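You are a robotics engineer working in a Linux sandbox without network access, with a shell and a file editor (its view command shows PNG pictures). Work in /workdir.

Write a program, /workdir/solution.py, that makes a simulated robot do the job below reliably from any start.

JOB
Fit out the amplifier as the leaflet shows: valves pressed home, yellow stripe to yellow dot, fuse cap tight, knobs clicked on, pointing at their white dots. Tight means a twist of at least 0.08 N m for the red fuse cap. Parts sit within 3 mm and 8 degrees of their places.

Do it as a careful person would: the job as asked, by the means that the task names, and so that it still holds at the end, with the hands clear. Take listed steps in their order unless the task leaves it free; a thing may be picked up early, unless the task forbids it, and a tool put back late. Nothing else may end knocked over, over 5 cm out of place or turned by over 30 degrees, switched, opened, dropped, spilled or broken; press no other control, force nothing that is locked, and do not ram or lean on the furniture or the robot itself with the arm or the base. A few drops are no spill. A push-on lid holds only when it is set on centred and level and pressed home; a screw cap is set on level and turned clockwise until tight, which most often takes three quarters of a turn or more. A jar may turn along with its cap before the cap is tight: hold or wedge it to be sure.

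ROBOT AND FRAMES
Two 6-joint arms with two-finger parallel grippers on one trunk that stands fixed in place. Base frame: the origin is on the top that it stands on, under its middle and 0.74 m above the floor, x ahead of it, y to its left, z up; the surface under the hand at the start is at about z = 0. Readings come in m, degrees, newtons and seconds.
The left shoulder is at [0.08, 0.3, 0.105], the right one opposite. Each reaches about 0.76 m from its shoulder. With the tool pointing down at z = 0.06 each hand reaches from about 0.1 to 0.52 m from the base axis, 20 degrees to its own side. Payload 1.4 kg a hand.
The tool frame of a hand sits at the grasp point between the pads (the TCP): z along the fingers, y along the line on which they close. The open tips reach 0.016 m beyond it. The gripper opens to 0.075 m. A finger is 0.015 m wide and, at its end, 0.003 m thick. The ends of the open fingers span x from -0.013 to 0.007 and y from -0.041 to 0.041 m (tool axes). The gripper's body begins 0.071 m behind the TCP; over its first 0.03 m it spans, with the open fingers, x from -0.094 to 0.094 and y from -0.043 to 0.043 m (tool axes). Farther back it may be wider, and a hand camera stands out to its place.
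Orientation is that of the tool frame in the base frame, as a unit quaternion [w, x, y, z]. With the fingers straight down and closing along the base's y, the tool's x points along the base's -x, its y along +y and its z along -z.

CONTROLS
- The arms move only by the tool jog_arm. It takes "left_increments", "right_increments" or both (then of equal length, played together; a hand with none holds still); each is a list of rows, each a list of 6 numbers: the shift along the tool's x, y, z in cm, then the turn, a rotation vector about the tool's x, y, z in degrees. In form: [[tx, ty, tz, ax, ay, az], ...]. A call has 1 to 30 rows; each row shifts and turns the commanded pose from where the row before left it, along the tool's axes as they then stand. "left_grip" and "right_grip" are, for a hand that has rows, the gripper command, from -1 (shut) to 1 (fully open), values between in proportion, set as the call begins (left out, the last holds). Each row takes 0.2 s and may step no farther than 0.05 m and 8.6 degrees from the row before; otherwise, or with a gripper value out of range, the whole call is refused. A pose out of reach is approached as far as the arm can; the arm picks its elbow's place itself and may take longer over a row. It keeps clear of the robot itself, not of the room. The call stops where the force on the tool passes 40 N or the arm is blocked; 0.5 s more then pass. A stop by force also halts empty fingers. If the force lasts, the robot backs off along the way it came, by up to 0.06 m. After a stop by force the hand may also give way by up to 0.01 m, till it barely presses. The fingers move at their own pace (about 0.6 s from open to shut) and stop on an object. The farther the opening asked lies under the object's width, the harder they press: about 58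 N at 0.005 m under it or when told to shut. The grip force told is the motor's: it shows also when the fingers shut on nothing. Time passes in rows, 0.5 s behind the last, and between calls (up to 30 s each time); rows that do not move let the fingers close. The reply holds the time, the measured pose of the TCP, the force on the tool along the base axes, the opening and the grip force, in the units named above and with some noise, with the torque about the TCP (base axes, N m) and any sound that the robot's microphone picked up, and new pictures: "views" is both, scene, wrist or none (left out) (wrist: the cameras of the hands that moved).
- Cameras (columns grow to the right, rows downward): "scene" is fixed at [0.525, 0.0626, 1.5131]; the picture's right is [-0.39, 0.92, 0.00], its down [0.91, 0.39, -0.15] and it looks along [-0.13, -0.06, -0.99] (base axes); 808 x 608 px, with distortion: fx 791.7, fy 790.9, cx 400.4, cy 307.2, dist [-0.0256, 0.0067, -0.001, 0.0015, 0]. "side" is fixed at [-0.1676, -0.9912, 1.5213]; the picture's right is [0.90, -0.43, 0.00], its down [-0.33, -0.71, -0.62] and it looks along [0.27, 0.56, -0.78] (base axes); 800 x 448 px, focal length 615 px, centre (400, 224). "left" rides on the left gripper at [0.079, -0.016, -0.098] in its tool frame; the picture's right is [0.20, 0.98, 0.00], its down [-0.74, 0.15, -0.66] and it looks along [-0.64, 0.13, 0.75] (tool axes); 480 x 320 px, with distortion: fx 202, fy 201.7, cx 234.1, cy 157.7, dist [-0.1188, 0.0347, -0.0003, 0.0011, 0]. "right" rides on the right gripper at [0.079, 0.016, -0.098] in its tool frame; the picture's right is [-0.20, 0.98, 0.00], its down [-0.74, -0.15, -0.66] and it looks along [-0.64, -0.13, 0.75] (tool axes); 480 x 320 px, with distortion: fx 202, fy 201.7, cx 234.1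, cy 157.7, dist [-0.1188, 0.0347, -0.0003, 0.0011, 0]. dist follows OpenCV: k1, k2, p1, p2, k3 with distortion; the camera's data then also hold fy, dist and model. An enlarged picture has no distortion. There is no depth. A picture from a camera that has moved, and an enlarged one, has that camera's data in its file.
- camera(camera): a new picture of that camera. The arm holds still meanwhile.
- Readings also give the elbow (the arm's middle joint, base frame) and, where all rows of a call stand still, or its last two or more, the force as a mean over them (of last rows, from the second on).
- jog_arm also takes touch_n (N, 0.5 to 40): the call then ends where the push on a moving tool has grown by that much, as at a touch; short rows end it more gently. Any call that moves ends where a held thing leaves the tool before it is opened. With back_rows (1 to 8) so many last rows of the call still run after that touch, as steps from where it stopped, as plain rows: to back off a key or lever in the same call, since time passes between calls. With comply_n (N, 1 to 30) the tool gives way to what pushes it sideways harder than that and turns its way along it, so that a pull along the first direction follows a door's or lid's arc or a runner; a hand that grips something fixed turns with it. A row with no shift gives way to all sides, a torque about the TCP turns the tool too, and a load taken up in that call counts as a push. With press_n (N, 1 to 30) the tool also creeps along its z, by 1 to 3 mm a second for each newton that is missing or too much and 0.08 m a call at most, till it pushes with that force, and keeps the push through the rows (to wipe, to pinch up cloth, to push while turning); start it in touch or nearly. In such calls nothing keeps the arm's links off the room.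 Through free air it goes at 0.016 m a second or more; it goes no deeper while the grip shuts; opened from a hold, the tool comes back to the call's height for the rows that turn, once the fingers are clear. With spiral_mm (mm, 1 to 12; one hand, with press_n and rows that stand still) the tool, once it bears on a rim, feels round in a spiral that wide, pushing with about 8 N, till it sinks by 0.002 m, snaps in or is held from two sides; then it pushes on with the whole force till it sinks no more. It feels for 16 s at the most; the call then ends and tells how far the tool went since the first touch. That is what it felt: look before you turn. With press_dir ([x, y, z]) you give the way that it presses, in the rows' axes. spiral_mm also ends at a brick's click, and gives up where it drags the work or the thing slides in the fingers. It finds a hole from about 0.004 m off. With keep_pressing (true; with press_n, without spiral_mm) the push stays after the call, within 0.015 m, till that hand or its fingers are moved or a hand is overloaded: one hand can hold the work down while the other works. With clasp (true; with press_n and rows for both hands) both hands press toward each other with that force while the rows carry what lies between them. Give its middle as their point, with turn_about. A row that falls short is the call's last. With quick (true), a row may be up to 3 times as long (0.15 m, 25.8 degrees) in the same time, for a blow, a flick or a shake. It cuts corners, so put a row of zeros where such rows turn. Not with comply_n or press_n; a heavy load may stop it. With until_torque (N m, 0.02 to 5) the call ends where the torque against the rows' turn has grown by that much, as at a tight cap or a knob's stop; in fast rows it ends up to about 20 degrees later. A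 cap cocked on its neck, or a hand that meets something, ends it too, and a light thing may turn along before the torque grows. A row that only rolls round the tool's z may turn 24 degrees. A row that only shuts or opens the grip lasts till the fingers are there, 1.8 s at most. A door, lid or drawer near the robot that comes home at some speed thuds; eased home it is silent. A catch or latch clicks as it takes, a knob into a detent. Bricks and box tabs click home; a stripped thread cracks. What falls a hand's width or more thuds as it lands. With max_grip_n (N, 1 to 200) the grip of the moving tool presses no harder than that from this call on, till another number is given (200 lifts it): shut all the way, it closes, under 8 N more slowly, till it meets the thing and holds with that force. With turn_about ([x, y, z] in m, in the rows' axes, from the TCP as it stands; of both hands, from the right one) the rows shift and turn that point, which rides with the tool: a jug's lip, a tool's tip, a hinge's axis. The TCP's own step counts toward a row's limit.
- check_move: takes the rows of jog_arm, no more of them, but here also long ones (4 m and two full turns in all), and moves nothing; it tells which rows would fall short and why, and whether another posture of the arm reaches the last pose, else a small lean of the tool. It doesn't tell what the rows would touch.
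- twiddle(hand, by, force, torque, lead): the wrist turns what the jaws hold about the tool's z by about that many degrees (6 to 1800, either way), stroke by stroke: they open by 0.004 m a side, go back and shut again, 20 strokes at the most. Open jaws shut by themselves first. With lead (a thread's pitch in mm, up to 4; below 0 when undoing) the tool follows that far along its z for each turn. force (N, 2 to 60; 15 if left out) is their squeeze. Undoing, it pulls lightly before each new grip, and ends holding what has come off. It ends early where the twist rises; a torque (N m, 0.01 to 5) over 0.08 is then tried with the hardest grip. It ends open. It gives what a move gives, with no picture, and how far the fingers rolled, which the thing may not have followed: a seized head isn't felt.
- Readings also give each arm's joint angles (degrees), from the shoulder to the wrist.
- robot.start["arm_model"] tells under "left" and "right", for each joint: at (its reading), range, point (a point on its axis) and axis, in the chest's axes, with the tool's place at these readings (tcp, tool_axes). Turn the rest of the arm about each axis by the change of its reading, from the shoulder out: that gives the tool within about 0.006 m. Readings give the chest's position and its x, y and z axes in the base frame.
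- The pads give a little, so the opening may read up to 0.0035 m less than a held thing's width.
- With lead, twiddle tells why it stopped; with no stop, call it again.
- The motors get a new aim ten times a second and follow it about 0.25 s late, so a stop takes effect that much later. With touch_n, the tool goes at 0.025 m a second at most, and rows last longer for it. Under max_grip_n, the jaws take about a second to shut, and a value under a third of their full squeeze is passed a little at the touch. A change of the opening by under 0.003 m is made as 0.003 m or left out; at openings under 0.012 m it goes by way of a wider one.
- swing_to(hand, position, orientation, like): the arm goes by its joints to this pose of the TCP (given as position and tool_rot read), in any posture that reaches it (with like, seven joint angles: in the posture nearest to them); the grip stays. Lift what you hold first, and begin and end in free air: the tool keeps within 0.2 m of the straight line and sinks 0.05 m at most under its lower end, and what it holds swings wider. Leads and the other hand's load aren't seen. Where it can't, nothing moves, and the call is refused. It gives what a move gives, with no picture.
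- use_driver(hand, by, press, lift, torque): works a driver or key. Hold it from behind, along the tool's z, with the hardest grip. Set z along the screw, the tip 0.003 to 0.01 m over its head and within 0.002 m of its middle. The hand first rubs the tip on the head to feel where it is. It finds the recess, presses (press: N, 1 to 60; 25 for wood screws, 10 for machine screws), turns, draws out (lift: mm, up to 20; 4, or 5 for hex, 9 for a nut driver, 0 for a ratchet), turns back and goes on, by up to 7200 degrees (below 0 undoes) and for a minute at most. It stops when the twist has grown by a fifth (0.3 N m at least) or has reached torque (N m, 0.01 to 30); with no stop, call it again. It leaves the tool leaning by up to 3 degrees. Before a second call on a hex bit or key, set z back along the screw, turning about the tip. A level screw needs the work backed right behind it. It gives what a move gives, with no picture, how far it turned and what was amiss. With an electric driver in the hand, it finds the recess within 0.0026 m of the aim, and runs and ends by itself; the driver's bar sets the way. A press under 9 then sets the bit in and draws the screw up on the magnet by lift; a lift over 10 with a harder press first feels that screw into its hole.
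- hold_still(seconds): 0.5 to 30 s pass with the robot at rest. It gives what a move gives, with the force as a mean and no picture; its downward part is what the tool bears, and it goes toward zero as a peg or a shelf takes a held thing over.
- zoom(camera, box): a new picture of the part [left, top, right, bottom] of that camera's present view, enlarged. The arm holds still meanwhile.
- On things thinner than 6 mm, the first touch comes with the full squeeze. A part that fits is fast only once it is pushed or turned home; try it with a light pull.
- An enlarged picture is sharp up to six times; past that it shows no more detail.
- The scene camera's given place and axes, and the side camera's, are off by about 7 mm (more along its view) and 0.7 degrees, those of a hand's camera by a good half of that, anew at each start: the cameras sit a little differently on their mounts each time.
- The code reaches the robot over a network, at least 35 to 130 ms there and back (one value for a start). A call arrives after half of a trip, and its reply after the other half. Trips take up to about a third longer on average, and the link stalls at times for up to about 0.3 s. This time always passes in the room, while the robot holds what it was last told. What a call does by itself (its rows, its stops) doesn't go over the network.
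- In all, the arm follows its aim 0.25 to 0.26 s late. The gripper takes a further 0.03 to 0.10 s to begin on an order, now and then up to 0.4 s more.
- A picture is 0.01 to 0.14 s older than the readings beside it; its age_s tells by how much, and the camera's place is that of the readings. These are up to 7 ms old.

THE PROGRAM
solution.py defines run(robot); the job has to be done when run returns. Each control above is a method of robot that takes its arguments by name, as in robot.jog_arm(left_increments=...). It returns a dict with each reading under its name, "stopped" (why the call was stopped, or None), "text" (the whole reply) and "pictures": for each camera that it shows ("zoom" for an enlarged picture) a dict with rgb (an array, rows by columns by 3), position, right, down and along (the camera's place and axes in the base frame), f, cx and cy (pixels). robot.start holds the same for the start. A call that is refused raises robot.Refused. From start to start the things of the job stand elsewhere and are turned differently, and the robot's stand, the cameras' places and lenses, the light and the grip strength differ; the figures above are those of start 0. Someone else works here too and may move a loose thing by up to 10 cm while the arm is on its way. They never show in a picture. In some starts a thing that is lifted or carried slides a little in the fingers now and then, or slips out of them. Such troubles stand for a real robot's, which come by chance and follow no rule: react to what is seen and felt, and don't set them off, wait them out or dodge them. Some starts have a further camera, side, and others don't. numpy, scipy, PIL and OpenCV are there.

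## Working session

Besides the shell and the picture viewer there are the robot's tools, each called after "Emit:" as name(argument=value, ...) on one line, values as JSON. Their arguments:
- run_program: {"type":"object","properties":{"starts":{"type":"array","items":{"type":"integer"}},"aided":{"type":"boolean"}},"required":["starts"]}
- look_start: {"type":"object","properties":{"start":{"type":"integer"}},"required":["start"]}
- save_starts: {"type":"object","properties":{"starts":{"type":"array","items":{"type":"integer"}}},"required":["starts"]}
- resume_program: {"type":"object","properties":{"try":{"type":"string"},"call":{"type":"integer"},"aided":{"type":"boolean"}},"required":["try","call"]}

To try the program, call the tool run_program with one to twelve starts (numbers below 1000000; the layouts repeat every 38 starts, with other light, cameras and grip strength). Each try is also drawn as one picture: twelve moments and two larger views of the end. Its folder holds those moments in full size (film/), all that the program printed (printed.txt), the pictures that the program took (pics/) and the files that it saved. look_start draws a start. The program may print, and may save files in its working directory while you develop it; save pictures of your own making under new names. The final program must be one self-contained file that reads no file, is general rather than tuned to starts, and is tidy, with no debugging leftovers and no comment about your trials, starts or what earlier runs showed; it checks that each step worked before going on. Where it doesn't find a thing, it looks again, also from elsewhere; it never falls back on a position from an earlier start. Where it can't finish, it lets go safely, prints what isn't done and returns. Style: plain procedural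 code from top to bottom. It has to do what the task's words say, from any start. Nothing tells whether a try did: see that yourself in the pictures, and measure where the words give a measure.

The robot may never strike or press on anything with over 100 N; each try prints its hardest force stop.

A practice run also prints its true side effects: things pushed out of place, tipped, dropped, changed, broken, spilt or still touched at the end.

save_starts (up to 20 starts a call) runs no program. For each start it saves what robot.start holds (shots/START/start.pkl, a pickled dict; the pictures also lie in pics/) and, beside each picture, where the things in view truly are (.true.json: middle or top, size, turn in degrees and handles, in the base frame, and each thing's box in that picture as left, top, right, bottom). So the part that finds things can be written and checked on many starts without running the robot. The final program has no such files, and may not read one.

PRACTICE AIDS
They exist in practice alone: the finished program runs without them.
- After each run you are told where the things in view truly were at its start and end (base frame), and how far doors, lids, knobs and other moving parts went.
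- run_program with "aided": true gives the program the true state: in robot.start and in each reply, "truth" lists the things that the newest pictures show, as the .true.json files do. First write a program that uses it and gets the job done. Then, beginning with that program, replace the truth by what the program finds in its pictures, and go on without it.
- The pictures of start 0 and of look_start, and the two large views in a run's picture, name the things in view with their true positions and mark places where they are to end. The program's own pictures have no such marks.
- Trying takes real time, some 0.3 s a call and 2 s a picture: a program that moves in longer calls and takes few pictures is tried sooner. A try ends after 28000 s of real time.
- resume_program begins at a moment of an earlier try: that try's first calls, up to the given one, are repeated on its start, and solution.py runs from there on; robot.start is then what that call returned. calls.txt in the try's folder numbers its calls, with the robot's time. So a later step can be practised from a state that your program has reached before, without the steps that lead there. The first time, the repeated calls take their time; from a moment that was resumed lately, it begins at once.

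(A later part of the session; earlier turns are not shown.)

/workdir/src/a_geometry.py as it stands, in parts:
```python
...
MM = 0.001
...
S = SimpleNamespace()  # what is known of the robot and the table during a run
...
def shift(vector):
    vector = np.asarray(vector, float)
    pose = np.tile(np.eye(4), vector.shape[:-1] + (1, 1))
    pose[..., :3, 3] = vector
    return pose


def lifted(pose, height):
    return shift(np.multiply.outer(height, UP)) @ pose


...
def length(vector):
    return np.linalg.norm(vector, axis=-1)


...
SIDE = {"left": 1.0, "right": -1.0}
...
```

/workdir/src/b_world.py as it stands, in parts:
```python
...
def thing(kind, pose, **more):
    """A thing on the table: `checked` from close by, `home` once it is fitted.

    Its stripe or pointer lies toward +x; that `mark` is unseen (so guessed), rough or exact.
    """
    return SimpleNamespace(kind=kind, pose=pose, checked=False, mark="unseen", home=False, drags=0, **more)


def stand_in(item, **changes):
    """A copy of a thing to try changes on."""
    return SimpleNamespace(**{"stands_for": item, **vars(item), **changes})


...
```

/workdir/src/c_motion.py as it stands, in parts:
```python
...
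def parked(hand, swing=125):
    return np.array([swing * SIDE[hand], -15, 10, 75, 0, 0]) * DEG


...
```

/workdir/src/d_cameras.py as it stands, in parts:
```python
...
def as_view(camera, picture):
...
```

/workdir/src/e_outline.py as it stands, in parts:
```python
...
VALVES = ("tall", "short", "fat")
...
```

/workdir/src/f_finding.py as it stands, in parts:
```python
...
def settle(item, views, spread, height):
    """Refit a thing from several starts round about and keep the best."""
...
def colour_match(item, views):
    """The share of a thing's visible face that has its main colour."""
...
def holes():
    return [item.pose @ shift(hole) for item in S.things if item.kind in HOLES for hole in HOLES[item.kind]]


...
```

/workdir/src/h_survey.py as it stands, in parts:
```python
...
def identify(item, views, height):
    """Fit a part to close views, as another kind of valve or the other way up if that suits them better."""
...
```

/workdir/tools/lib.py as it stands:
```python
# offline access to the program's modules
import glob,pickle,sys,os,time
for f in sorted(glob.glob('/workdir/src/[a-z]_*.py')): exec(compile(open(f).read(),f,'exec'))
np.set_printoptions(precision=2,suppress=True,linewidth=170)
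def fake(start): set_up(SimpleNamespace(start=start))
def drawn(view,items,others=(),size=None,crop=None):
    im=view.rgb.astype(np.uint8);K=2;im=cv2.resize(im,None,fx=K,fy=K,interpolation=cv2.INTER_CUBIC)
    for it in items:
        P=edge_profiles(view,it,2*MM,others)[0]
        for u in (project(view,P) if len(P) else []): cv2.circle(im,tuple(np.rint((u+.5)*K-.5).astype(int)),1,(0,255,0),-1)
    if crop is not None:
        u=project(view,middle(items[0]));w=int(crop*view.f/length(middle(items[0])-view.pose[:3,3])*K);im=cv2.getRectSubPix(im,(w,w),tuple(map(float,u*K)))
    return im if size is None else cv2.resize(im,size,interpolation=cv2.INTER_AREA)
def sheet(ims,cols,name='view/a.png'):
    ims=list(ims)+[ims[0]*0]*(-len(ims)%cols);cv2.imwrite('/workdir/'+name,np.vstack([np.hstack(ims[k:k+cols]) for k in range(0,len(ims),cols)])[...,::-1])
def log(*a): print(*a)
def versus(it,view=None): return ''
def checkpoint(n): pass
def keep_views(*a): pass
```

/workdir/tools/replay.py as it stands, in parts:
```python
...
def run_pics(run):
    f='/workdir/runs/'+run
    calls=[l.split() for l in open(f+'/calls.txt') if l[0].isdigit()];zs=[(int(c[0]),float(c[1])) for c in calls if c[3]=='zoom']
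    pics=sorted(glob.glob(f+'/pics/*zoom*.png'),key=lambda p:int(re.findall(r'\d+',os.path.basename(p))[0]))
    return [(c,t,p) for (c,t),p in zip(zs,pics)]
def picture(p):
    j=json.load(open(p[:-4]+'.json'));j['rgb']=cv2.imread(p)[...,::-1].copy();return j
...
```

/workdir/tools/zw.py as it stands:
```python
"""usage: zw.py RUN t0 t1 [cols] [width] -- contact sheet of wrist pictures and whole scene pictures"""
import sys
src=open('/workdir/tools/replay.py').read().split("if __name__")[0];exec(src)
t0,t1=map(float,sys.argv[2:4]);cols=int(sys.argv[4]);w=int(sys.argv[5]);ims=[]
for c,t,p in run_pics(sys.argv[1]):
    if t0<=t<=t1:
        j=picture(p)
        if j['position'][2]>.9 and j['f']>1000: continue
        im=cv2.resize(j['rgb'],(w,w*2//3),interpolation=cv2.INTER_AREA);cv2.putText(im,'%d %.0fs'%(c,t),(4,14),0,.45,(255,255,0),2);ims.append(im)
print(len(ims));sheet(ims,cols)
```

```bash
cd /workdir; sed -n 1,330p src/i_handling.py | grep -v "# dev$"
```

```text
# ---------------------------------------------------------------- taking and leaving parts

def held_pose(hand):
    return tool(hand) @ S.arm[hand].hold


def uphill(hand):
    """The turn about the tool's y axis that brings its z axis nearest to straight up."""
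    return np.arctan2(*tool(hand)[2, [0, 2]])


def fit_hold(hand, view):
    """The held part's pose in a picture, and whether it has slid.

    The picture tells little of depth, so the part stays as it was gripped unless it has plainly sunk or swung.
    """
    arm, kind, frame = S.arm[hand], S.arm[hand].held.kind, tool_at(hand, view.joints)

    def fit(upward, drop, pivot, doubts):
        level = turn(1, upward)
        slide = level @ shift(-drop * MM * UP) @ turn(1, pivot * DEG) @ inverse(level)
        start = thing(kind, frame @ slide @ arm.gripped)
        return fit_outline(start, [view], frame @ level, np.repeat([MM, DEG], 3) * doubts, solid_things(arm.held))

    stood = lean(turn(1, -arm.upward) @ arm.gripped) < 20 * DEG
    firm, score = fit(arm.upward, 0, 0, (1.2, 0.7, 0.05, 1, 0.7 if stood else 2, 1))
    options = [(score, firm)]
    hidden = gap(toward_eye(view, corners(arm.held)), 0.0, solid_things(arm.held), -1.0, 0.0) < -MM
    if hidden.mean() < 0.3 and kind != "fuse":  # a finger's edge may pass for a fuse
        for upward, drop in lattice((arm.upward, uphill(hand)), np.arange(4, 0.3 * HEIGHT[kind] / MM, 7)):
            pose, found = fit(upward, drop, 0, (1, 0.7, 2.5, 1, 1.5, 1))
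            far = length((pose - firm)[:3, 3]) > min(4 * MM, HEIGHT[kind] / 7)
            options.append((found / (1.1 if kind in VALVES else 1.2) * (far and found > 0.45), pose))
        for pivot in (0,) if max(found for found, _ in options) > 0.55 else (0, -20, 20, -40, 40):
            pose, found = fit(arm.upward, 0, pivot, (4, 0.7, 4, 1, 9, 1))
            options.append((found / (1.3 if kind in VALVES else 1.55) * (found > 0.45), pose))
    best = np.argmax([found for found, _ in options])
    return options[best][1], best > 0


def measure_hold(hand):
    """Look how the part sits in the fingers."""
    arm, item = S.arm[hand], S.arm[hand].held
    if not holds(hand, arm.route.width - 3 * MM):
        raise Setback(f"the {NAMES[item.kind]} has slipped from the fingers")
    item.pose = held_pose(hand)
    view = look(hand, around(corners(item), 0.014))
    frame, (item.pose, has_slid) = tool_at(hand, view.joints), fit_hold(hand, view)
    if item.kind in MARKED:
        before, known = item.pose, item.kind == "knob" and item.mark == "exact"
        measure_spin(item, view)
        change = heading(inverse(before) @ item.pose)
        if known and abs(change) < 8 * DEG:  # a pointer shows less well in the hand than on the table
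            item.pose = before @ turn(2, 0.35 * change)
    arm.hold = inverse(frame) @ item.pose
    arm.gripped = arm.hold if has_slid else arm.gripped @ turn(2, heading(inverse(arm.gripped) @ arm.hold))


def holds(hand, width):
    """Whether the fingers stand as far apart as something of this width would keep them."""
    return S.arm[hand].opening > max(width - 7 * MM, 2 * MM)


def reach_for(hand, item, grip, opening):
    """Bring the open fingers round a part, after a last look at it."""
    park(OTHER[hand])
    if opening < S.arm[hand].asked:
        set_jaws(hand, opening)
    S.shunned.append(item.pose @ grip)  # till it has worked
    travel(hand, nearest_joints(hand, backed_off(hand, item.kind, item.pose, grip)))
    set_jaws(hand, opening)
    expected, view = middle(item), close_look(hand, item)
    score = refit(item, [view], 1 * MM, slack(item))
    trial = stand_in(item)
    if score < 0.55 and (wider := settle(trial, [view], 1.5 * MM, slack(item))) > score + 0.08:
        item.pose, score = trial.pose, wider
    if score < 0.3 or length(middle(item) - expected) > 8 * MM:
        raise Setback(f"the {NAMES[item.kind]} is not where it was")
    ready, grasp = backed_off(hand, item.kind, item.pose, grip), item.pose @ grip
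    for pose in [ready] + list(between(ready, grasp, 0.02)):
        glide(hand, pose)
        miss = steer(hand, pose, FINGERTIP / 2, 1 * MM)
        if miss > 3 * MM:
            raise Setback(f"something is in the fingers' way, {miss / MM:.0f} mm off")
    S.shunned.pop()


def shut(hand, item, width):
    """Close the fingers on a part and check that they hold it."""
    arm, opening = S.arm[hand], S.arm[hand].asked
    set_jaws(hand, 0.0, SQUEEZE[item.kind])
    send(hand, [arm.aim] * 2)
    if not holds(hand, width) or arm.opening > width + 4 * MM:
        if arm.opening < 2 * MM and not tipped(item.pose):
            refute(item)
        S.shunned.append(tool(hand))
        set_jaws(hand, opening)
        raise Setback(f"the fingers did not close on the {NAMES[item.kind]}")


def pick_up(route):
    hand, item, arm = route.hand, route.item, S.arm[route.hand]
    item.checked = False
    reach_for(hand, item, route.skew @ route.grip, route.opening)
    if item.kind == "fuse" and tipped(item.pose):  # so thin that the fingertips have to touch down beside it
        bias = arm.aim - joints_for(hand, tool(hand))[0]
        send(hand, [bearing(hand, lifted(tool(hand), -3 * MM), FINGERTIP, 1) + bias] * 3, 0.12)
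    shut(hand, item, route.width)
    if item.mark == "exact" and lean(item.pose) > 1:  # closing fingers may roll a lying valve
        item.mark = "rough"
    arm.held, arm.hold, item.pose, item.checked = item, inverse(route.grip), item.pose @ route.skew, True
    arm.hold[[0, 2], 3] = (inverse(tool(hand)) @ item.pose)[[0, 2], 3]
    arm.gripped, arm.upward = arm.hold, uphill(hand)
    arm.refuge, arm.route = lifted(tool(hand), 0.022), route
    glide(hand, arm.refuge)


def drag(route):
    """Rest the fingertips on a lying part and draw it over the table."""
    hand, item, arm = route.hand, route.item, S.arm[route.hand]
    item.checked, item.drags = False, item.drags + 1
    reach_for(hand, item, inverse(item.pose) @ lifted(item.pose @ route.grip, 5 * MM), route.opening)
    start, item.mark = item.pose @ route.grip, "unseen"
    bias = arm.aim - joints_for(hand, lifted(start, 5 * MM))[0]
    arm.refuge, lead = None, np.zeros(3)
    for part in [*np.linspace(0, 1, int(length(route.move) / 0.02) + 2), 1, 1]:
        wanted = shift(part * route.move) @ start
        send(hand, [bearing(hand, shift(lead - 2 * MM * UP) @ wanted, FINGERTIP, 5) + bias] * 2, 0.12)
        behind = carry(wanted, FINGERTIP) - carry(tool(hand), FINGERTIP)
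        if behind[2] > 8 * MM:  # the fingertips have slid off
            break
        lead = lead + 0.7 * behind * [1, 1, 0]
        lead = unit(lead) * min(length(lead), 0.025)
    item.pose = shift((tool(hand) - start)[:3, 3] * [1, 1, 0]) @ item.pose
    relax(hand)
    set_jaws(hand, route.opening + 6 * MM)
    glide(hand, lifted(tool(hand), 0.012))
    S.shunned.append(start)  # in case that the part has not come along


def hover(hand, pose):
    """Bring the held part to a pose, and note how far the joints' aim has to lead them for that."""
    arm, target = S.arm[hand], pose @ inverse(S.arm[hand].hold)
    glide(hand, target)
    steer(hand, target, arm.hold[:3, 3])
    arm.bias = arm.aim - joints_for(hand, target)[0]


def aim_for(hand, pose, force=0.0):
    """The joint aim with which the held part, held up at a pose, presses down with a force."""
    arm = S.arm[hand]
    return bearing(hand, pose @ inverse(arm.hold), arm.hold[:3, 3], force) + arm.bias


def offset(hand, pose):
    return (held_pose(hand) - pose)[:3, 3]


def tap(hand, pose, depth, force, first=()):
    """Lower the held part from just over a pose to some depth under it, adding a light force."""
    steps = ((4 * MM, 0), (4 * MM, 0), (-depth / 2, 0), (-depth, force), (-depth, force))
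    send(hand, [*first] + [aim_for(hand, lifted(pose, height), push) for height, push in steps], 0.12)


def feel_height(hand, goal, ledge):
    """Touch down beside the way in to learn how low the held part truly hangs.

    The picture of the hold leaves its depth in doubt, so most of a small error lies along the line of sight.
    A large one means that the part has sunk in the fingers.
    """
    arm = S.arm[hand]
    beside = shift(-(11 if arm.held.kind == "cap" else 8) * MM * S.chassis.pose[:3, 1]) @ lifted(goal, ledge)
    hover(hand, lifted(beside, 6 * MM))
    for lower in (0.0, 4 * MM, 8 * MM):
        tap(hand, lifted(beside, -lower), 3 * MM, 4)
        error = offset(hand, beside)[2] + 0.5 * MM
        if error > -4 * MM - lower:
            break
    else:
        raise Setback(f"the {NAMES[arm.held.kind]} does not touch down")
    ray, small = unit(held_pose(hand)[:3, 3] - camera_pose(hand)[:3, 3]), abs(error) < 4 * MM
    change = -error * np.r_[small * ray[:2] * ray[2] / (ray[2] ** 2 + 0.3), 1]
    send(hand, [aim_for(hand, lifted(beside, error + 5 * MM))] * 3, 0.12)
    arm.gripped = arm.hold = shift(change @ tool(hand)[:3, :3]) @ (arm.hold if small else arm.gripped)
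    arm.upward = uphill(hand)
    if not small:
        measure_hold(hand)


def seek(hand, goal, ledge, play):
    """Tap round about, at the likeliest place first, till the held part sinks past a ledge.

    Returns the goal, moved sideways to where the part went in.  A part with much `play` is lowered deep but
    without force, as force makes the arm give way sideways where nothing holds it.
    """
    depth, force = (3 * MM, 4) if play < 2 * MM else (7.5 * MM, 0)
    hover(hand, lifted(goal, ledge + 4 * MM))
    places = lattice(*[np.arange(-14, 15) * play / 3] * 2, [0])
    odds = (1 + (0.6 * length(places) / play) ** 2) ** -2.5
    near = np.exp(-(length(places[:, None] - places) / play) ** 4)
    drift, aims = np.zeros(3), []
    for _ in range(20):
        target = places[(near @ odds).argmax()]
        tap(hand, shift(target - drift) @ lifted(goal, ledge), depth, force, aims)
        reached = offset(hand, goal) * [1, 1, 0]
        if 1.5 * MM < ledge - offset(hand, goal)[2] <= 3 * MM:  # half way in, held back by friction
            sink(hand, shift(reached) @ goal, ledge - depth - MM, 2 * force or 2)
        if ledge - offset(hand, goal)[2] > 3 * MM:
            return shift(reached if force else target) @ goal
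        drift += 0.4 * (reached - target)
        odds *= 1 - 0.8 * np.exp(-(length(places - reached) / play) ** 4)
        aims = [aim_for(hand, shift(reached) @ lifted(goal, ledge + 5 * MM))]
    send(hand, aims, 0.12)
    raise Setback(f"the {NAMES[S.arm[hand].held.kind]} does not go in")


def sink(hand, goal, height, force):
    """Press the held part lightly toward a height over its goal; returns the height that it gets to."""
    send(hand, [aim_for(hand, lifted(goal, height), force)] * 2, 0.12)
    return offset(hand, goal)[2]


def relax(hand):
    send(hand, [S.arm[hand].joints] * 2, 0.3)


def can_turn(hand, pose):
    """Whether the arm has room to turn the held part to this pose."""
    arm = S.arm[hand]
    joints, room = joints_for(hand, pose @ inverse(arm.hold))
    return (room > DEG and abs(joints[4]) < 84 * DEG
            and clearance(hand, joints[None], finger_balls(arm.opening), obstacles(hand))[0] > 0)


def find_key(hand, goal):
    """Turn a valve to and fro till the key of its spigot drops into the slot; returns the goal as then turned."""
    for angle in (0, 8, -8, -16, 16, 24, -24, -32, 32):
        tried = goal @ turn(2, angle * DEG)
        if (not angle or can_turn(hand, tried)) and sink(hand, tried, 5 * MM, 9) < 6.8 * MM:
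            return tried
    S.arm[hand].held.mark = "unseen"
    raise Setback("the valve's key does not find its slot")


def centre_key(hand, goal):
    """Turn a valve lightly within its key's play; if the slot stops it early, returns the goal in the slot's middle."""
    angles = [angle for angle in (11, -11, 18, -18, 25, -25) if can_turn(hand, goal @ turn(2, angle * DEG))]
    for angle in angles[:2] if angles[:2] == [11, -11] else angles:
        tried, way = goal @ turn(2, angle * DEG), np.sign(angle)
        sink(hand, tried, 5 * MM, 3)
        lag = way * heading(inverse(held_pose(hand)) @ tried)
        if lag > 1.7 * DEG:
            middle_of_slot = tried @ turn(2, -way * (lag + KEY_PLAY))
            return middle_of_slot if can_turn(hand, middle_of_slot) else goal
    return goal


def press_home(hand, goal):
    """Give a valve or a knob a firm push, harder if need be, till it snaps home."""
    free = sink(hand, goal, 5 * MM * (S.arm[hand].held.kind in VALVES), 9)
    for force in (20, 25, 30, 35):
        light, firm = (aim_for(hand, lifted(goal, offset(hand, goal)[2]), push) for push in (9, force))
        with suppress(Setback):  # the robot may end a hard push by itself
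            send(hand, [light, firm, firm, firm, light])
        relax(hand)
        if S.clicked or offset(hand, goal)[2] < free - 3 * MM:
            return
    raise Setback(f"the {NAMES[S.arm[hand].held.kind]} does not snap home")


def let_go(hand, opening, pose):
    """Open the fingers and draw them off the part, which stays at a pose."""
    arm, item = S.arm[hand], S.arm[hand].held
    relax(hand)
    set_jaws(hand, opening)
    arm.refuge = backed_off(hand, item.kind, held_pose(hand), inverse(arm.hold))
    arm.held, item.pose = None, pose
    glide(hand, arm.refuge)


def carry_over(hand, pose, height):
    """Take the held part to some height over a pose; returns whether it is then still held as was thought."""
    arm = S.arm[hand]
    travel(hand, nearest_joints(hand, lifted(pose, height) @ inverse(arm.hold)))
    before = arm.hold
    measure_hold(hand)
    change = to_vector(arm.hold @ inverse(before))
    return length(change[:3]) < 5 * MM and length(change[3:]) < 6 * DEG


def set_aside(hand, pose, opening, regardless):
    """Leave the held part in a hole of a block or on the table; if `regardless`, even where it stops short."""
    item, block = S.arm[hand].held, in_block(S.arm[hand].held.kind, pose)
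    if block:
        trial, view = stand_in(block), look(hand)
        score = refit(trial, [view], 1.5 * MM)
        if score < 0.18 and colour_match(block, [view]) < 0.25:
            raise Setback(f"the {block.kind} is not where it was")
        if score > 0.4:
            pose, block.pose = trial.pose @ inverse(block.pose) @ pose, trial.pose
        pose = seek(hand, pose, 13.5 * MM, 3 * MM)
    else:
        hover(hand, lifted(pose, 5 * MM))
    if sink(hand, pose, 0.0, 2.5) > 11 * MM and not regardless:
        raise Setback(f"the {NAMES[item.kind]} does not go down")
    item.checked = item.kind in VALVES and item.mark == "exact" and lean(pose) < 1 and not regardless
    let_go(hand, opening, shift(offset(hand, pose) * [1, 1, 0]) @ pose)
    if item.kind in BORES:
        way, tilt = np.arctan2(*pose[1::-1, 2]), round(lean(pose) / (90 * DEG)) * 90 * DEG
        item.pose, item.mark = shift(middle(item) * [1, 1, 0]) @ turn(2, way) @ resting(item.kind, tilt), "unseen"


def insert(hand, seat, opening):
```

```bash
cd /workdir; sed -n 330,440p src/i_handling.py | grep -v "# dev$"; cat > /tmp/t273b.py <<'E'
src=open('/workdir/tools/replay.py').read().split("if __name__")[0];exec(src)
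vars(S).update(pickle.load(open('/workdir/data/rp_052_start273.pkl','rb')))
pics={c:p for c,t,p in run_pics('052_start273')}
for h in SIDE:S.arm[h].joints=parked(h)
S.things=[i for i in S.things if i.kind not in('tall','clutter')]
hole=min(holes(),key=lambda h:length(h[:3,3]-[.3095,.06,.018]))
V=[as_view('left',picture(pics[c])) for c in (334,436,445)]+[as_view('scene',picture(pics[352]))]
best=[]
for dz in (0,4,9):
    it=thing('tall',lifted(hole,dz*MM));s=settle(it,V,2.5*MM,2*MM);print(dz,round(s,2),(it.pose-hole)[:3,3]*1000);best.append((s,it))
it=max(best,key=lambda e:e[0])[1]
for v in V:
    t=thing('tall',hole);s=settle(t,[v],2.5*MM,0);print('single, z fixed',round(s,2),(t.pose-hole)[:3,3]*1000)
sheet([drawn(v,[it],size=(400,400),crop=.14) for v in V],4)
E
export OMP_NUM_THREADS=1 OPENBLAS_NUM_THREADS=1; python3 /tmp/t273b.py
```

```text
def insert(hand, seat, opening):
    """Fit the held part into its seat, let go, and check that it is there."""
    item, goal = S.arm[hand].held, seat
    ledges, S.clicked = np.array(LEDGES[item.kind]) * MM, False
    if item.kind not in ("can", "fuse"):
        feel_height(hand, seat, ledges[0])
    if item.kind in ("cap", "can"):  # it passes the fuse or the glass with room to spare
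        hover(hand, lifted(seat, ledges[0] + 4 * MM))
        ledges = ledges[1:]
    for ledge in ledges:
        goal = seek(hand, goal, ledge, (2 if item.kind == "can" else 1.5) * MM)
    if item.kind in VALVES:
        goal = centre_key(hand, find_key(hand, goal))
    elif all(sink(hand, goal, -3 * MM, force) > 0.55 * ledges[-1] for force in (0, 3)):
        raise Setback(f"the {NAMES[item.kind]} does not go down")
    if item.kind in MARKED:
        press_home(hand, goal)
    seat, item.home = lifted(seat, -4 * MM * (item.kind == "fuse")), True
    let_go(hand, opening, seat)
    view = close_look(hand, item)
    score = refit(item, [view], (1.2 if item.kind in VALVES else 0.7) * MM, 2 * MM)
    if item.kind == "knob":
        measure_spin(item, view)
    error = to_vector(inverse(seat) @ item.pose)
    if score < 0.4 or abs(error[2]) > 3 * MM or abs(error[5]) > 5 * DEG:
        item.pose = seat
        score = inspect(item, 2 * MM)
        error = to_vector(inverse(seat) @ item.pose)
    allowed = (8 if S.clicked else 4) * MM  # a snap tells the depth better than a picture does
    if score < 0.25 or abs(error[2]) > allowed or (item.kind == "knob" and abs(error[5]) > 6 * DEG):
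        item.home = item.checked = False
        raise Setback(f"the {NAMES[item.kind]} is not in its seat")
    item.pose = seat


def put_down(route):
    """Leave the held part in its seat if this grip allows, else where a better grip can be had."""
    route.tries += 1
    pose, seated = choose_place(route)
    if route.direct and not seated:
        S.shunned.append(route.seat @ route.grip)
        route.direct = False
    S.shunned.append(pose @ inverse(S.arm[route.hand].hold))
    if not carry_over(route.hand, pose, (LEDGES[route.item.kind][0] + 7 if seated else 20) * MM):
        route.tries -= 0.75  # the place is chosen anew
    elif seated:
        insert(route.hand, pose, route.width + 8 * MM)
    else:
        set_aside(route.hand, pose, route.width + 8 * MM, route.tries > 3)
    S.shunned.pop()


def stroke_for(cap):
    """The hand and the longest run of grips through which it can turn the cap clockwise."""
    grips, width, _ = grip_families("cap")[0]
    lowest_place, strokes = lifted(cap.pose, HOLDER_TOP - 7 * MM - THREAD - cap.pose[2, 3]), []
    for hand in SIDE:
        costs = grip_costs(hand, cap, lowest_place, grips, THREAD, width + 9 * MM)
        for tilt, first in np.ndindex(grips.shape[1], STEPS):
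            azimuths = (first - np.arange(16)) % STEPS
            along = costs[azimuths, tilt]
            for count in range(3, np.isfinite(np.cumsum(along)).sum() + 1):
                merit = np.log(count - 1.5) - 0.3 * along[:count].max() - 2 * grips[0, tilt, 2, 2]
                strokes.append((merit, hand, grips[azimuths[:count], tilt]))
    if not strokes:
        raise Setback("there is no room to turn the fuse cap")
    return max(strokes, key=lambda stroke: stroke[0])[1:]


def twist(hand, poses):
    """Turn the gripped cap through these tool poses; returns how far the hand lags and which torque it meets."""
    try:
        send(hand, [bearing(hand, pose, FINGERTIP / 2, 2) for pose in [*poses, poses[-1]]], 0.7)
    except Setback:
        return np.array([np.pi, 0.0])
    return np.array([to_vector(tool(hand) @ inverse(poses[-1]))[5], S.reply[hand + "_torque"][2]])


def screw_on(cap):
    """Turn the cap, stroke by stroke, till it has stood against the fingers' twist in three grips running."""
    hand, grips = stroke_for(cap)
    width, seat = GRIPS["cap"][0][2] * MM, S.chassis.pose @ shift(HOLDER - 7 * MM * UP)
    reach_for(hand, cap, grips[0], width + 9 * MM)
    place, turned, stands, readings = cap.pose, 0, 0, [np.zeros(2)] * 3
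    while stands < 3 and turned < 1800:
        poses = lifted(place, seat[2, 3] - place[2, 3] - min((turned + 60) / 360 * LEAD, THREAD)) @ grips
        steer(hand, poses[0], FINGERTIP / 2, 1 * MM)
        shut(hand, cap, width)
        for steps in np.array_split(np.arange(1, len(grips)), (len(grips) + 2) // 4):
            readings.append(twist(hand, poses[steps]))
            stands = (stands + 1) * (readings[-1] - np.percentile(readings, 35, 0) > [1 * DEG, 0.13]).any()
            turned += 10 * len(steps)
            if stands:
                break
        set_jaws(hand, width + 9 * MM)
        send(hand, joints_for(hand, poses[[*range(steps[-1], 0, -2), 0, 0]])[0], 0.8)
    glide(hand, backed_off(hand, "cap", place, grips[0]))
    cap.pose, view = lifted(place, seat[2, 3] - place[2, 3] - THREAD), close_look(hand, cap)
    refit(cap, [view], 0.7 * MM, 2 * MM)
    if stands < 3 or cap.pose[2, 3] > seat[2, 3] - THREAD / 2:
        raise Setback("the fuse cap is not tight")
    S.tight = True
0 0.47 [ 0.32  5.74 -0.9 ]
4 0.47 [ 0.3   5.74 -0.89]
9 0.47 [ 0.31  5.74 -0.9 ]
single, z fixed 0.49 [ 0.36  5.61 -0.  ]
single, z fixed 0.47 [ 0.06 -3.05  0.  ]
single, z fixed 0.47 [-0.06  6.44 -0.  ]
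single, z fixed 0.64 [1.2 5.7 0. ]
```

View /workdir/view/a.png

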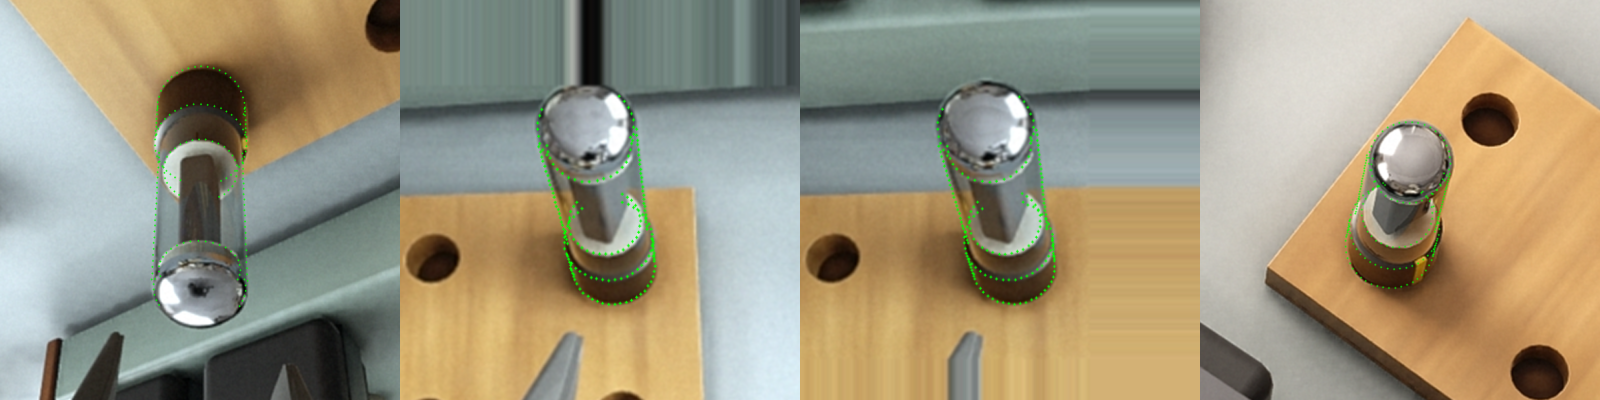

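```bash
cd /workdir; cat > /tmp/t273c.py <<'E'
src=open('/workdir/tools/replay.py').read().split("if __name__")[0];exec(src)
vars(S).update(pickle.load(open('/workdir/data/rp_052_start273.pkl','rb')))
pics={c:p for c,t,p in run_pics('052_start273')}
for h in SIDE:S.arm[h].joints=parked(h)
S.things=[i for i in S.things if i.kind not in('tall','clutter')]
hole=min(holes(),key=lambda h:length(h[:3,3]-[.3095,.06,.018]))
V=[as_view('left',picture(pics[c])) for c in (334,)]
for dy in (0,2,4,6,8):
  for rep in range(2):
    it=thing('tall',shift([0,dy*MM,0])@hole);s=identify(it,V,0);print(dy,it.kind,round(s,2),np.round(it.scores,2),(it.pose-hole)[:3,3]*1000,[round(colour_match(stand_in(it,kind=k),V),2) for k in VALVES])
E
export OMP_NUM_THREADS=1 OPENBLAS_NUM_THREADS=1; python3 /tmp/t273c.py;  python3 tools/zw.py 052_start273 1000 1345 10 150
```

```text
0 fat 0.54 [0.49 0.35 0.54] [ 0.39  5.61 -0.  ] [np.float64(0.22), np.float64(0.0), np.float64(0.6)]
0 fat 0.54 [0.49 0.35 0.54] [ 0.4   5.61 -0.  ] [np.float64(0.22), np.float64(0.0), np.float64(0.6)]
2 fat 0.54 [0.49 0.35 0.54] [ 0.39  5.61 -0.  ] [np.float64(0.22), np.float64(0.0), np.float64(0.6)]
2 fat 0.54 [0.49 0.35 0.54] [ 0.39  5.61 -0.  ] [np.float64(0.22), np.float64(0.0), np.float64(0.6)]
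4 fat 0.54 [0.49 0.35 0.54] [ 0.4   5.61 -0.  ] [np.float64(0.22), np.float64(0.0), np.float64(0.6)]
4 fat 0.54 [0.49 0.35 0.54] [ 0.4   5.61 -0.  ] [np.float64(0.22), np.float64(0.0), np.float64(0.6)]
6 fat 0.54 [0.49 0.35 0.54] [ 0.39  5.61 -0.  ] [np.float64(0.22), np.float64(0.0), np.float64(0.6)]
6 fat 0.54 [0.49 0.35 0.55] [ 0.39  5.61 -0.  ] [np.float64(0.22), np.float64(0.0), np.float64(0.6)]
8 fat 0.54 [0.49 0.35 0.54] [ 0.4   5.61 -0.  ] [np.float64(0.22), np.float64(0.0), np.float64(0.6)]
8 fat 0.54 [0.49 0.35 0.54] [ 0.4   5.61 -0.  ] [np.float64(0.22), np.float64(0.0), np.float64(0.6)]
40
```

View /workdir/view/a.png

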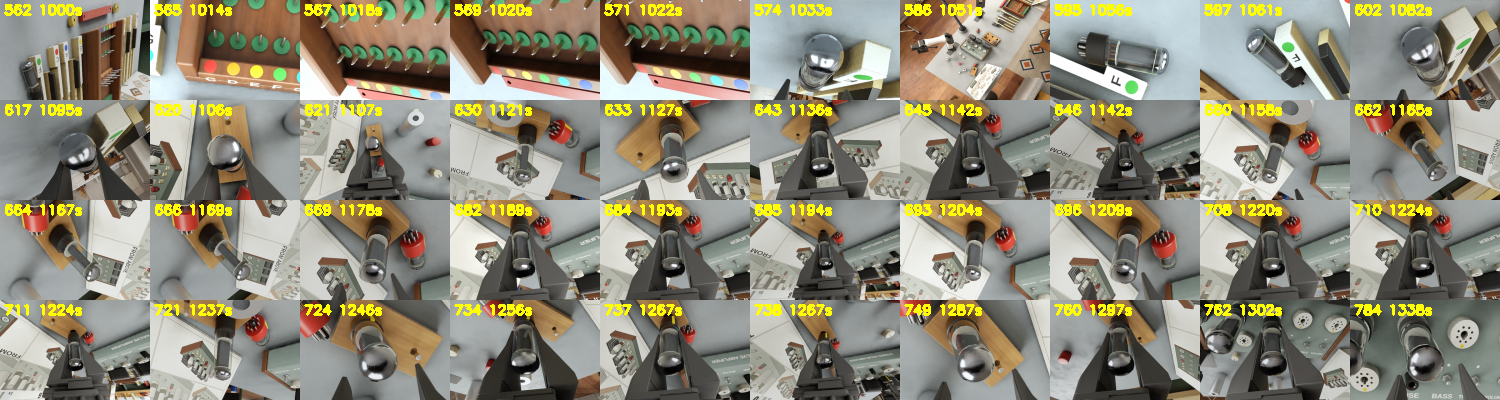

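```bash
cd /workdir; python3 - <<'E'
import glob,re,collections,numpy as np
R=collections.defaultdict(list)
for f in sorted(glob.glob('runs/0[45]*/log.txt')):
    for l in open(f):
        m=re.match(r'\[(\d+)\] inspect (\w+) (\d) \[(.*?)\] (\d\.\d+) .*\| err \[(.*?)\] lean (\d+)/(\d+)',l)
        if m:
            s=[float(x) for x in re.findall(r'\d\.\d+',m[4])]
            e=np.linalg.norm([float(x) for x in m[6].split()])
            if len(s)==3 and e<8 and 'start29' not in f:
                k=('tall','short','fat').index(m[2]);o=max((x,i) for i,x in enumerate(s) if i!=k)
                R[m[2],('tall','short','fat')[o[1]]].append(round(s[k]-o[0],2))
for k,v in R.items(): print(k,len(v),sorted(v)[:8],np.median(v))
E
cat runs/052_start276/printed.txt | cut -c1-150; for r in runs/05[12]*; do grep -h "looking again\|trying again" $r/printed.txt; done | sed 's/^[0-9]* s: //; s/[0-9.]* mm off//; s/row [0-9]*//g; s/short by.*//' | cut -c1-90 | sort | uniq -c | sort -rn
```

```text
('tall', 'short') 62 [0.17, 0.19, 0.23, 0.25, 0.25, 0.26, 0.26, 0.26] 0.3
('tall', 'fat') 126 [0.04, 0.08, 0.09, 0.11, 0.12, 0.13, 0.14, 0.15] 0.27
('short', 'fat') 78 [0.15, 0.17, 0.21, 0.23, 0.23, 0.24, 0.24, 0.25] 0.35
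('fat', 'tall') 46 [0.16, 0.17, 0.18, 0.18, 0.18, 0.18, 0.18, 0.19] 0.225
('short', 'tall') 16 [0.32, 0.33, 0.35, 0.36, 0.36, 0.36, 0.37, 0.37] 0.37
('fat', 'short') 5 [0.23, 0.24, 0.25, 0.26, 0.27] 0.25
542 s: fitted a tall valve
652 s: fitted a tall valve
765 s: fitted a tall valve
956 s: fitted a tall valve
1081 s: fitted a fat valve
1140 s: fitted a short valve
1202 s: no short valve is to be seen; looking again
1251 s: the right arm stopped: row 2 (row 2: the arm would meet the robot's body; short by 0.006 m and 0.0 degrees); looking again
1303 s: the right arm stopped: row 2 (row 2: the arm would meet the robot's body; short by 0.003 m and 0.0 degrees); looking again
1389 s: no short valve is to be seen; looking again
1572 s: the small block is not where it was; looking again
1663 s: fitted a short valve
1704 s: fitted a screening can
1739 s: fitted a screening can
1776 s: fitted a fuse
2072 s: fitted a fuse cap
2131 s: fitted a knob
2177 s: fitted a knob
2247 s: fitted a knob
      7 something is in the fingers' way, ; looking again
      5 no tall valve can be reached; looking again
      4 no short valve is to be seen; looking again
      3 the left arm stopped: stopped in  (left hand): the held thing left the tool; the commanded
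      2 the right arm stopped:  (: the arm would meet the robot's body; 
      2 the knob is not where it was; looking again
      2 the knob does not snap home; looking again
      2 the fuse does not go down; looking again
      1 the tall valve is not where it was; looking again
      1 the small block is not where it was; looking again
      1 the short valve is not where it was; looking again
      1 the screening can is not where it was; looking again
      1 the right arm stopped: stopped in  (right hand): the held thing left the tool; the command
      1 the left arm stopped:  (: the arm would meet the robot's body; 
      1 the left arm stopped:  (: the arm would meet the other arm; 
      1 the large block is not where it was; looking again
      1 the fuse cap is not where it was; looking again
      1 the fat valve is not where it was; looking again
      1 no knob is to be seen; looking again
```

```bash
cd /workdir; cat tools/ed.py tools/build.sh tools/dry.py; cat /tmp/chk51.py | head -40
```

```text
import glob
def sub(old,new):
    hits=[f for f in glob.glob('/workdir/src/[a-z]_*.py') if old in open(f).read()]
    assert len(hits)==1 and open(hits[0]).read().count(old)==1,(hits,old[:80])
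    s=open(hits[0]).read();open(hits[0],'w').write(s.replace(old,new))
def redef(name,new):
    import re
    for f in glob.glob('/workdir/src/[a-z]_*.py'):
        s=open(f).read();m=re.search(r'^def %s\(.*?(?=^\S|\Z)'%name,s,re.S|re.M) if ('def %s('%name) in s else None
        if m:
            m=re.compile(r'^def %s\(.*?\n(?=\n\n\S|\Z)'%name,re.S|re.M).search(s)
            open(f,'w').write(s[:m.start()]+(new.strip('\n')+'\n' if new else '')+s[m.end()+(0 if new else 2):]);return
    raise KeyError(name)
#!/bin/sh
# build.sh [dev script]: concatenate the modules (plus harness and a dev main) into solution.py; without one, drop the "# dev" lines
cd /workdir
if [ -n "$1" ]; then cat src/[a-z]_*.py dev/harness.py dev/$1.py > solution.py; else cat src/[a-z]_*.py | grep -v '# dev$' > solution.py; fi
python3 -m py_compile solution.py && wc -l solution.py
# dry run of work() on the kinematic mock with vision stubbed:  dry.py start
import sys
exec(open('/workdir/tools/lib.py').read());exec(open('/workdir/tools/mock.py').read());exec(open('/workdir/tools/surv.py').read())
i=int(sys.argv[1]);d=glob.glob(f'/workdir/runs/024_start{i}/ck_cal.pkl')[0];vars(S).update(pickle.load(open(d,'rb')))
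S.things=pickle.load(open(f'/workdir/data/things{i}.pkl','rb'));S.chassis=S.things[0];S.clicked=False;S.shunned=[];S.ghosts=[];S.calls=0;S.truth=None
S.tight=False;S.strayed=set();S.last_seen=np.zeros(3)
for it in S.things:it.home=it.checked=False;it.drags=0;it.mark="unseen";it.true=np.random.uniform(0,7)
os.makedirs('/tmp/dry',exist_ok=True);os.chdir('/tmp/dry');exec(open('/workdir/dev/harness.py').read());checkpoint=lambda n:0
for a in S.arm.values():a.aim=a.joints;a.refuge=None
m=Mock(S.reply);S.robot=Counted(m);t0=time.time()
fit_outline=lambda it,*a:(it.pose,.9+.01*(it.kind==getattr(it,'stands_for',it).kind));colour_match=lambda *a:1.
def measure_spin(it,v):
    sq=1 if it.kind=='knob' else (it.pose@turn(2,it.true))[:3,0]@unit(v.pose[:3,3]-carry(it.pose@turn(2,it.true),[.016,0,.011]));it.profile=round(sq,2)
    if sq>.28 or (sq>.05 and it.mark=='unseen'):it.pose=it.pose@turn(2,it.true);it.true=0;it.mark='exact' if sq>.28 else 'rough'
    return sq>.05
inspect0=inspect
def inspect(it,*a):
    b=it.pose@turn(2,it.true);inspect0(it,*a);it.true=heading(inverse(it.pose)@b)
shut0=shut;refute=lambda it:0
def shut(hand,kind,width):  # kind = item
    try:shut0(hand,kind,width)
    except Setback:S.shunned=[]
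    m.w[hand]=S.arm[hand].opening=width
tap0=tap
def tap(hand,pose,depth,force,first=()):
    tap0(hand,pose,depth,force,first)
    if sys._getframe(1).f_code.co_name=='feel_height':send(hand,[aim_for(hand,lifted(pose,-.001))])
twist0=twist;tw=[0]
def twist(hand,poses):
    tw[0]+=10*len(poses);return twist0(hand,poses)+[0,.3*(tw[0]>1080)]
guarded(work);print('robot time',round(m.t),'calls',m.n,'cpu',round(time.time()-t0))
exec(open('/workdir/tools/lib.py').read())
D={266:"406 35 -90|c 349 95 92 0,c 349 159 92 0,t 412 43 105 -90,t 412 159 105 -90,t 413 -15 105 -92,t 412 101 105 -92,f 413 -83 111 -92,s 348 95 89 -90,s 348 159 89 -88,p 349 39 76 0,k 349 -9 65 -91,k 349 -50 65 -91,k 349 -91 65 -91",
268:"335 -10 -90|c 278 114 92 0,c 278 50 92 0,t 343 -60 105 -89,t 342 114 105 -91,t 342 56 105 -89,t 342 -2 105 -90,f 342 -128 111 -91,s 278 114 89 -91,s 278 50 89 -90,p 278 -6 76 0,k 278 -136 65 -91,k 278 -54 65 -89,k 278 -95 65 -90",
269:"290 23 6|c 236 -40 92 0,c 173 -48 92 0,t 339 36 105 5,t 166 17 105 6,t 281 30 105 7,t 224 23 105 6,f 406 44 111 6,s 173 -47 89 5,s 237 -40 89 7,p 292 -34 76 0,k 340 -28 65 6,k 422 -19 65 5,k 381 -24 65 7",
271:"385 140 -90|c 327 264 92 0,c 329 200 92 0,t 392 206 105 -88,t 392 264 105 -90,t 393 148 105 -90,t 392 90 105 -90,f 392 22 110 -89,s 328 264 89 -91,s 328 200 89 -90,p 328 144 76 0,k 328 14 65 -89,k 328 96 65 -89,k 328 55 65 -91",
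272:"385 -60 -90|c 329 63 92 0,c 328 1 92 0,t 392 -110 105 -89,t 392 64 105 -90,t 392 6 105 -87,t 392 -52 105 -90,f 392 -178 111 -92,s 328 64 89 -89,s 328 0 89 -90,p 328 -56 76 0,k 328 -145 65 -90,k 328 -104 65 -90,k 328 -186 65 -91",
278:"476 43 -173|c 592 115 92 0,c 528 107 92 0,t 427 29 105 -174,t 600 51 105 -172,t 485 36 105 -171,t 542 44 105 -174,f 360 21 111 -175,s 592 115 89 -174,s 528 107 89 -173,p 473 100 76 0,k 425 94 65 -171,k 344 84 65 -173,k 384 89 65 -171",
280:"380 -56 -87|c 319 2 92 0,c 316 66 92 0,t 387 -47 105 -89,t 382 68 105 -88,t 383 11 105 -88,t 390 -105 106 -89,f 392 -173 110 -86,s 317 65 89 -88,s 320 1 89 -87,p 323 -54 76 0,k 329 -184 65 -87,k 327 -143 65 -87,k 325 -102 65 -89",
290:"318 167 -164|c 362 238 92 0,c 421 256 92 0,t 440 194 105 -165,t 384 178 105 -163,t 328 161 105 -164,t 273 146 105 -164,f 207 128 111 -164,s 422 255 89 -164,s 361 238 89 -162,p 307 223 76 0,k 221 199 65 -165,k 261 210 65 -165,k 182 188 65 -165",
295:"395 45 -85|c 328 163 92 0,c 334 100 92 0,t 391 169 105 -86,t 396 111 105 -85,t 402 53 105 -84,t 407 -4 105 -84,f 412 -72 110 -86,s 327 163 89 -86,s 333 99 89 -85,p 338 44 76 0,k 343 -4 65 -84,k 350 -86 65 -86,k 346 -45 65 -86",
297:"279 35 178|c 405 88 92 0,c 341 90 92 0,t 229 28 105 179,t 403 24 105 179,t 345 26 105 179,t 287 27 105 177,f 161 30 111 176,s 341 89 89 179,s 405 88 89 179,p 285 92 76 0,k 196 94 65 180,k 237 93 65 178,k 155 95 65 175",
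298:"361 56 -92|c 309 181 92 0,c 307 118 92 0,t 371 122 105 -92,t 372 180 105 -92,t 368 64 105 -90,t 366 6 105 -93,f 364 -62 110 -94,s 308 182 89 -93,s 306 118 89 -94,p 304 62 76 0,k 301 -27 65 -93,k 302 14 65 -91,k 300 -68 65 -91",
303:"262 -63 -1|c 200 -120 92 0,c 137 -119 92 0,t 254 -56 105 -2,t 138 -54 105 0,t 196 -55 105 -4,t 312 -57 105 0,f 380 -58 110 0,s 137 -118 89 -1,s 201 -119 89 -2,p 257 -120 76 0,k 305 -121 65 -1,k 346 -122 65 0,k 387 -122 65 0"}
K=dict(c='can',t='tall',f='fat',s='short',p='cap',k='knob');Z=dict(c=92,t=105,f=111,s=89,p=76,k=65)
for n,d in D.items():
    c,r=d.split('|');x,y,yaw=map(float,c.split());F=shift([x*MM,y*MM,0])@turn(2,yaw*DEG);rows=[];used=set();A=[];B=[]
    for e in r.split(','):
        k,*v=e.split();v=np.array(v,float);ss=[(i,(F@s)[:2,3]/MM) for i,(kind,s) in enumerate(seats()) if kind==K[k]]
        i,p=min(ss,key=lambda s:length(s[1]-v[:2]));used.add(i);A.append(p);B.append(v[:2]);rows.append([*(v[:2]-p),v[2]-Z[k],0 if k in 'cp' else wrap((v[3]-yaw)*DEG)/DEG])
    rows=np.array(rows);a,b=(np.array(P)@[1,1j] for P in (A,B));a,b=a-a.mean(),b-b.mean();w=(b*a.conj()).sum()
    print(n,len(used),'seats; max off %.1f mm (rigid fit %.1f), dz %.0f mm, spin %.0f deg'%(length(rows[:,:2]).max(),abs(b-a*w/abs(w)).max(),abs(rows[:,2]).max(),abs(rows[:,3]).max()))
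import re
ims=[]
for n in D:
    f=f'/workdir/runs/051_start{n}';T=[float(t) for t in re.findall(r'(\d+) s: fitted a fuse',open(f+'/printed.txt').read())]
    calls=[l.split() for l in open(f+'/calls.txt') if l[0].isdigit()];zs=[(int(c[0]),float(c[1])) for c in calls if c[3]=='zoom']
    pics=sorted(glob.glob(f+'/pics/*zoom*.png'),key=lambda p:int(re.findall(r'\d+',os.path.basename(p))[0]))
    for t in T:
        k=max(i for i,z in enumerate(zs) if z[1]<=t+.6)
        if len(pics)!=len(zs):print('count',n,len(pics),len(zs))
        im=cv2.resize(cv2.imread(pics[min(k,len(pics)-1)])[...,::-1],(255,170));cv2.putText(im,str(n),(4,18),0,.6,(255,255,0),2);ims.append(im)
sheet(ims,6)
```

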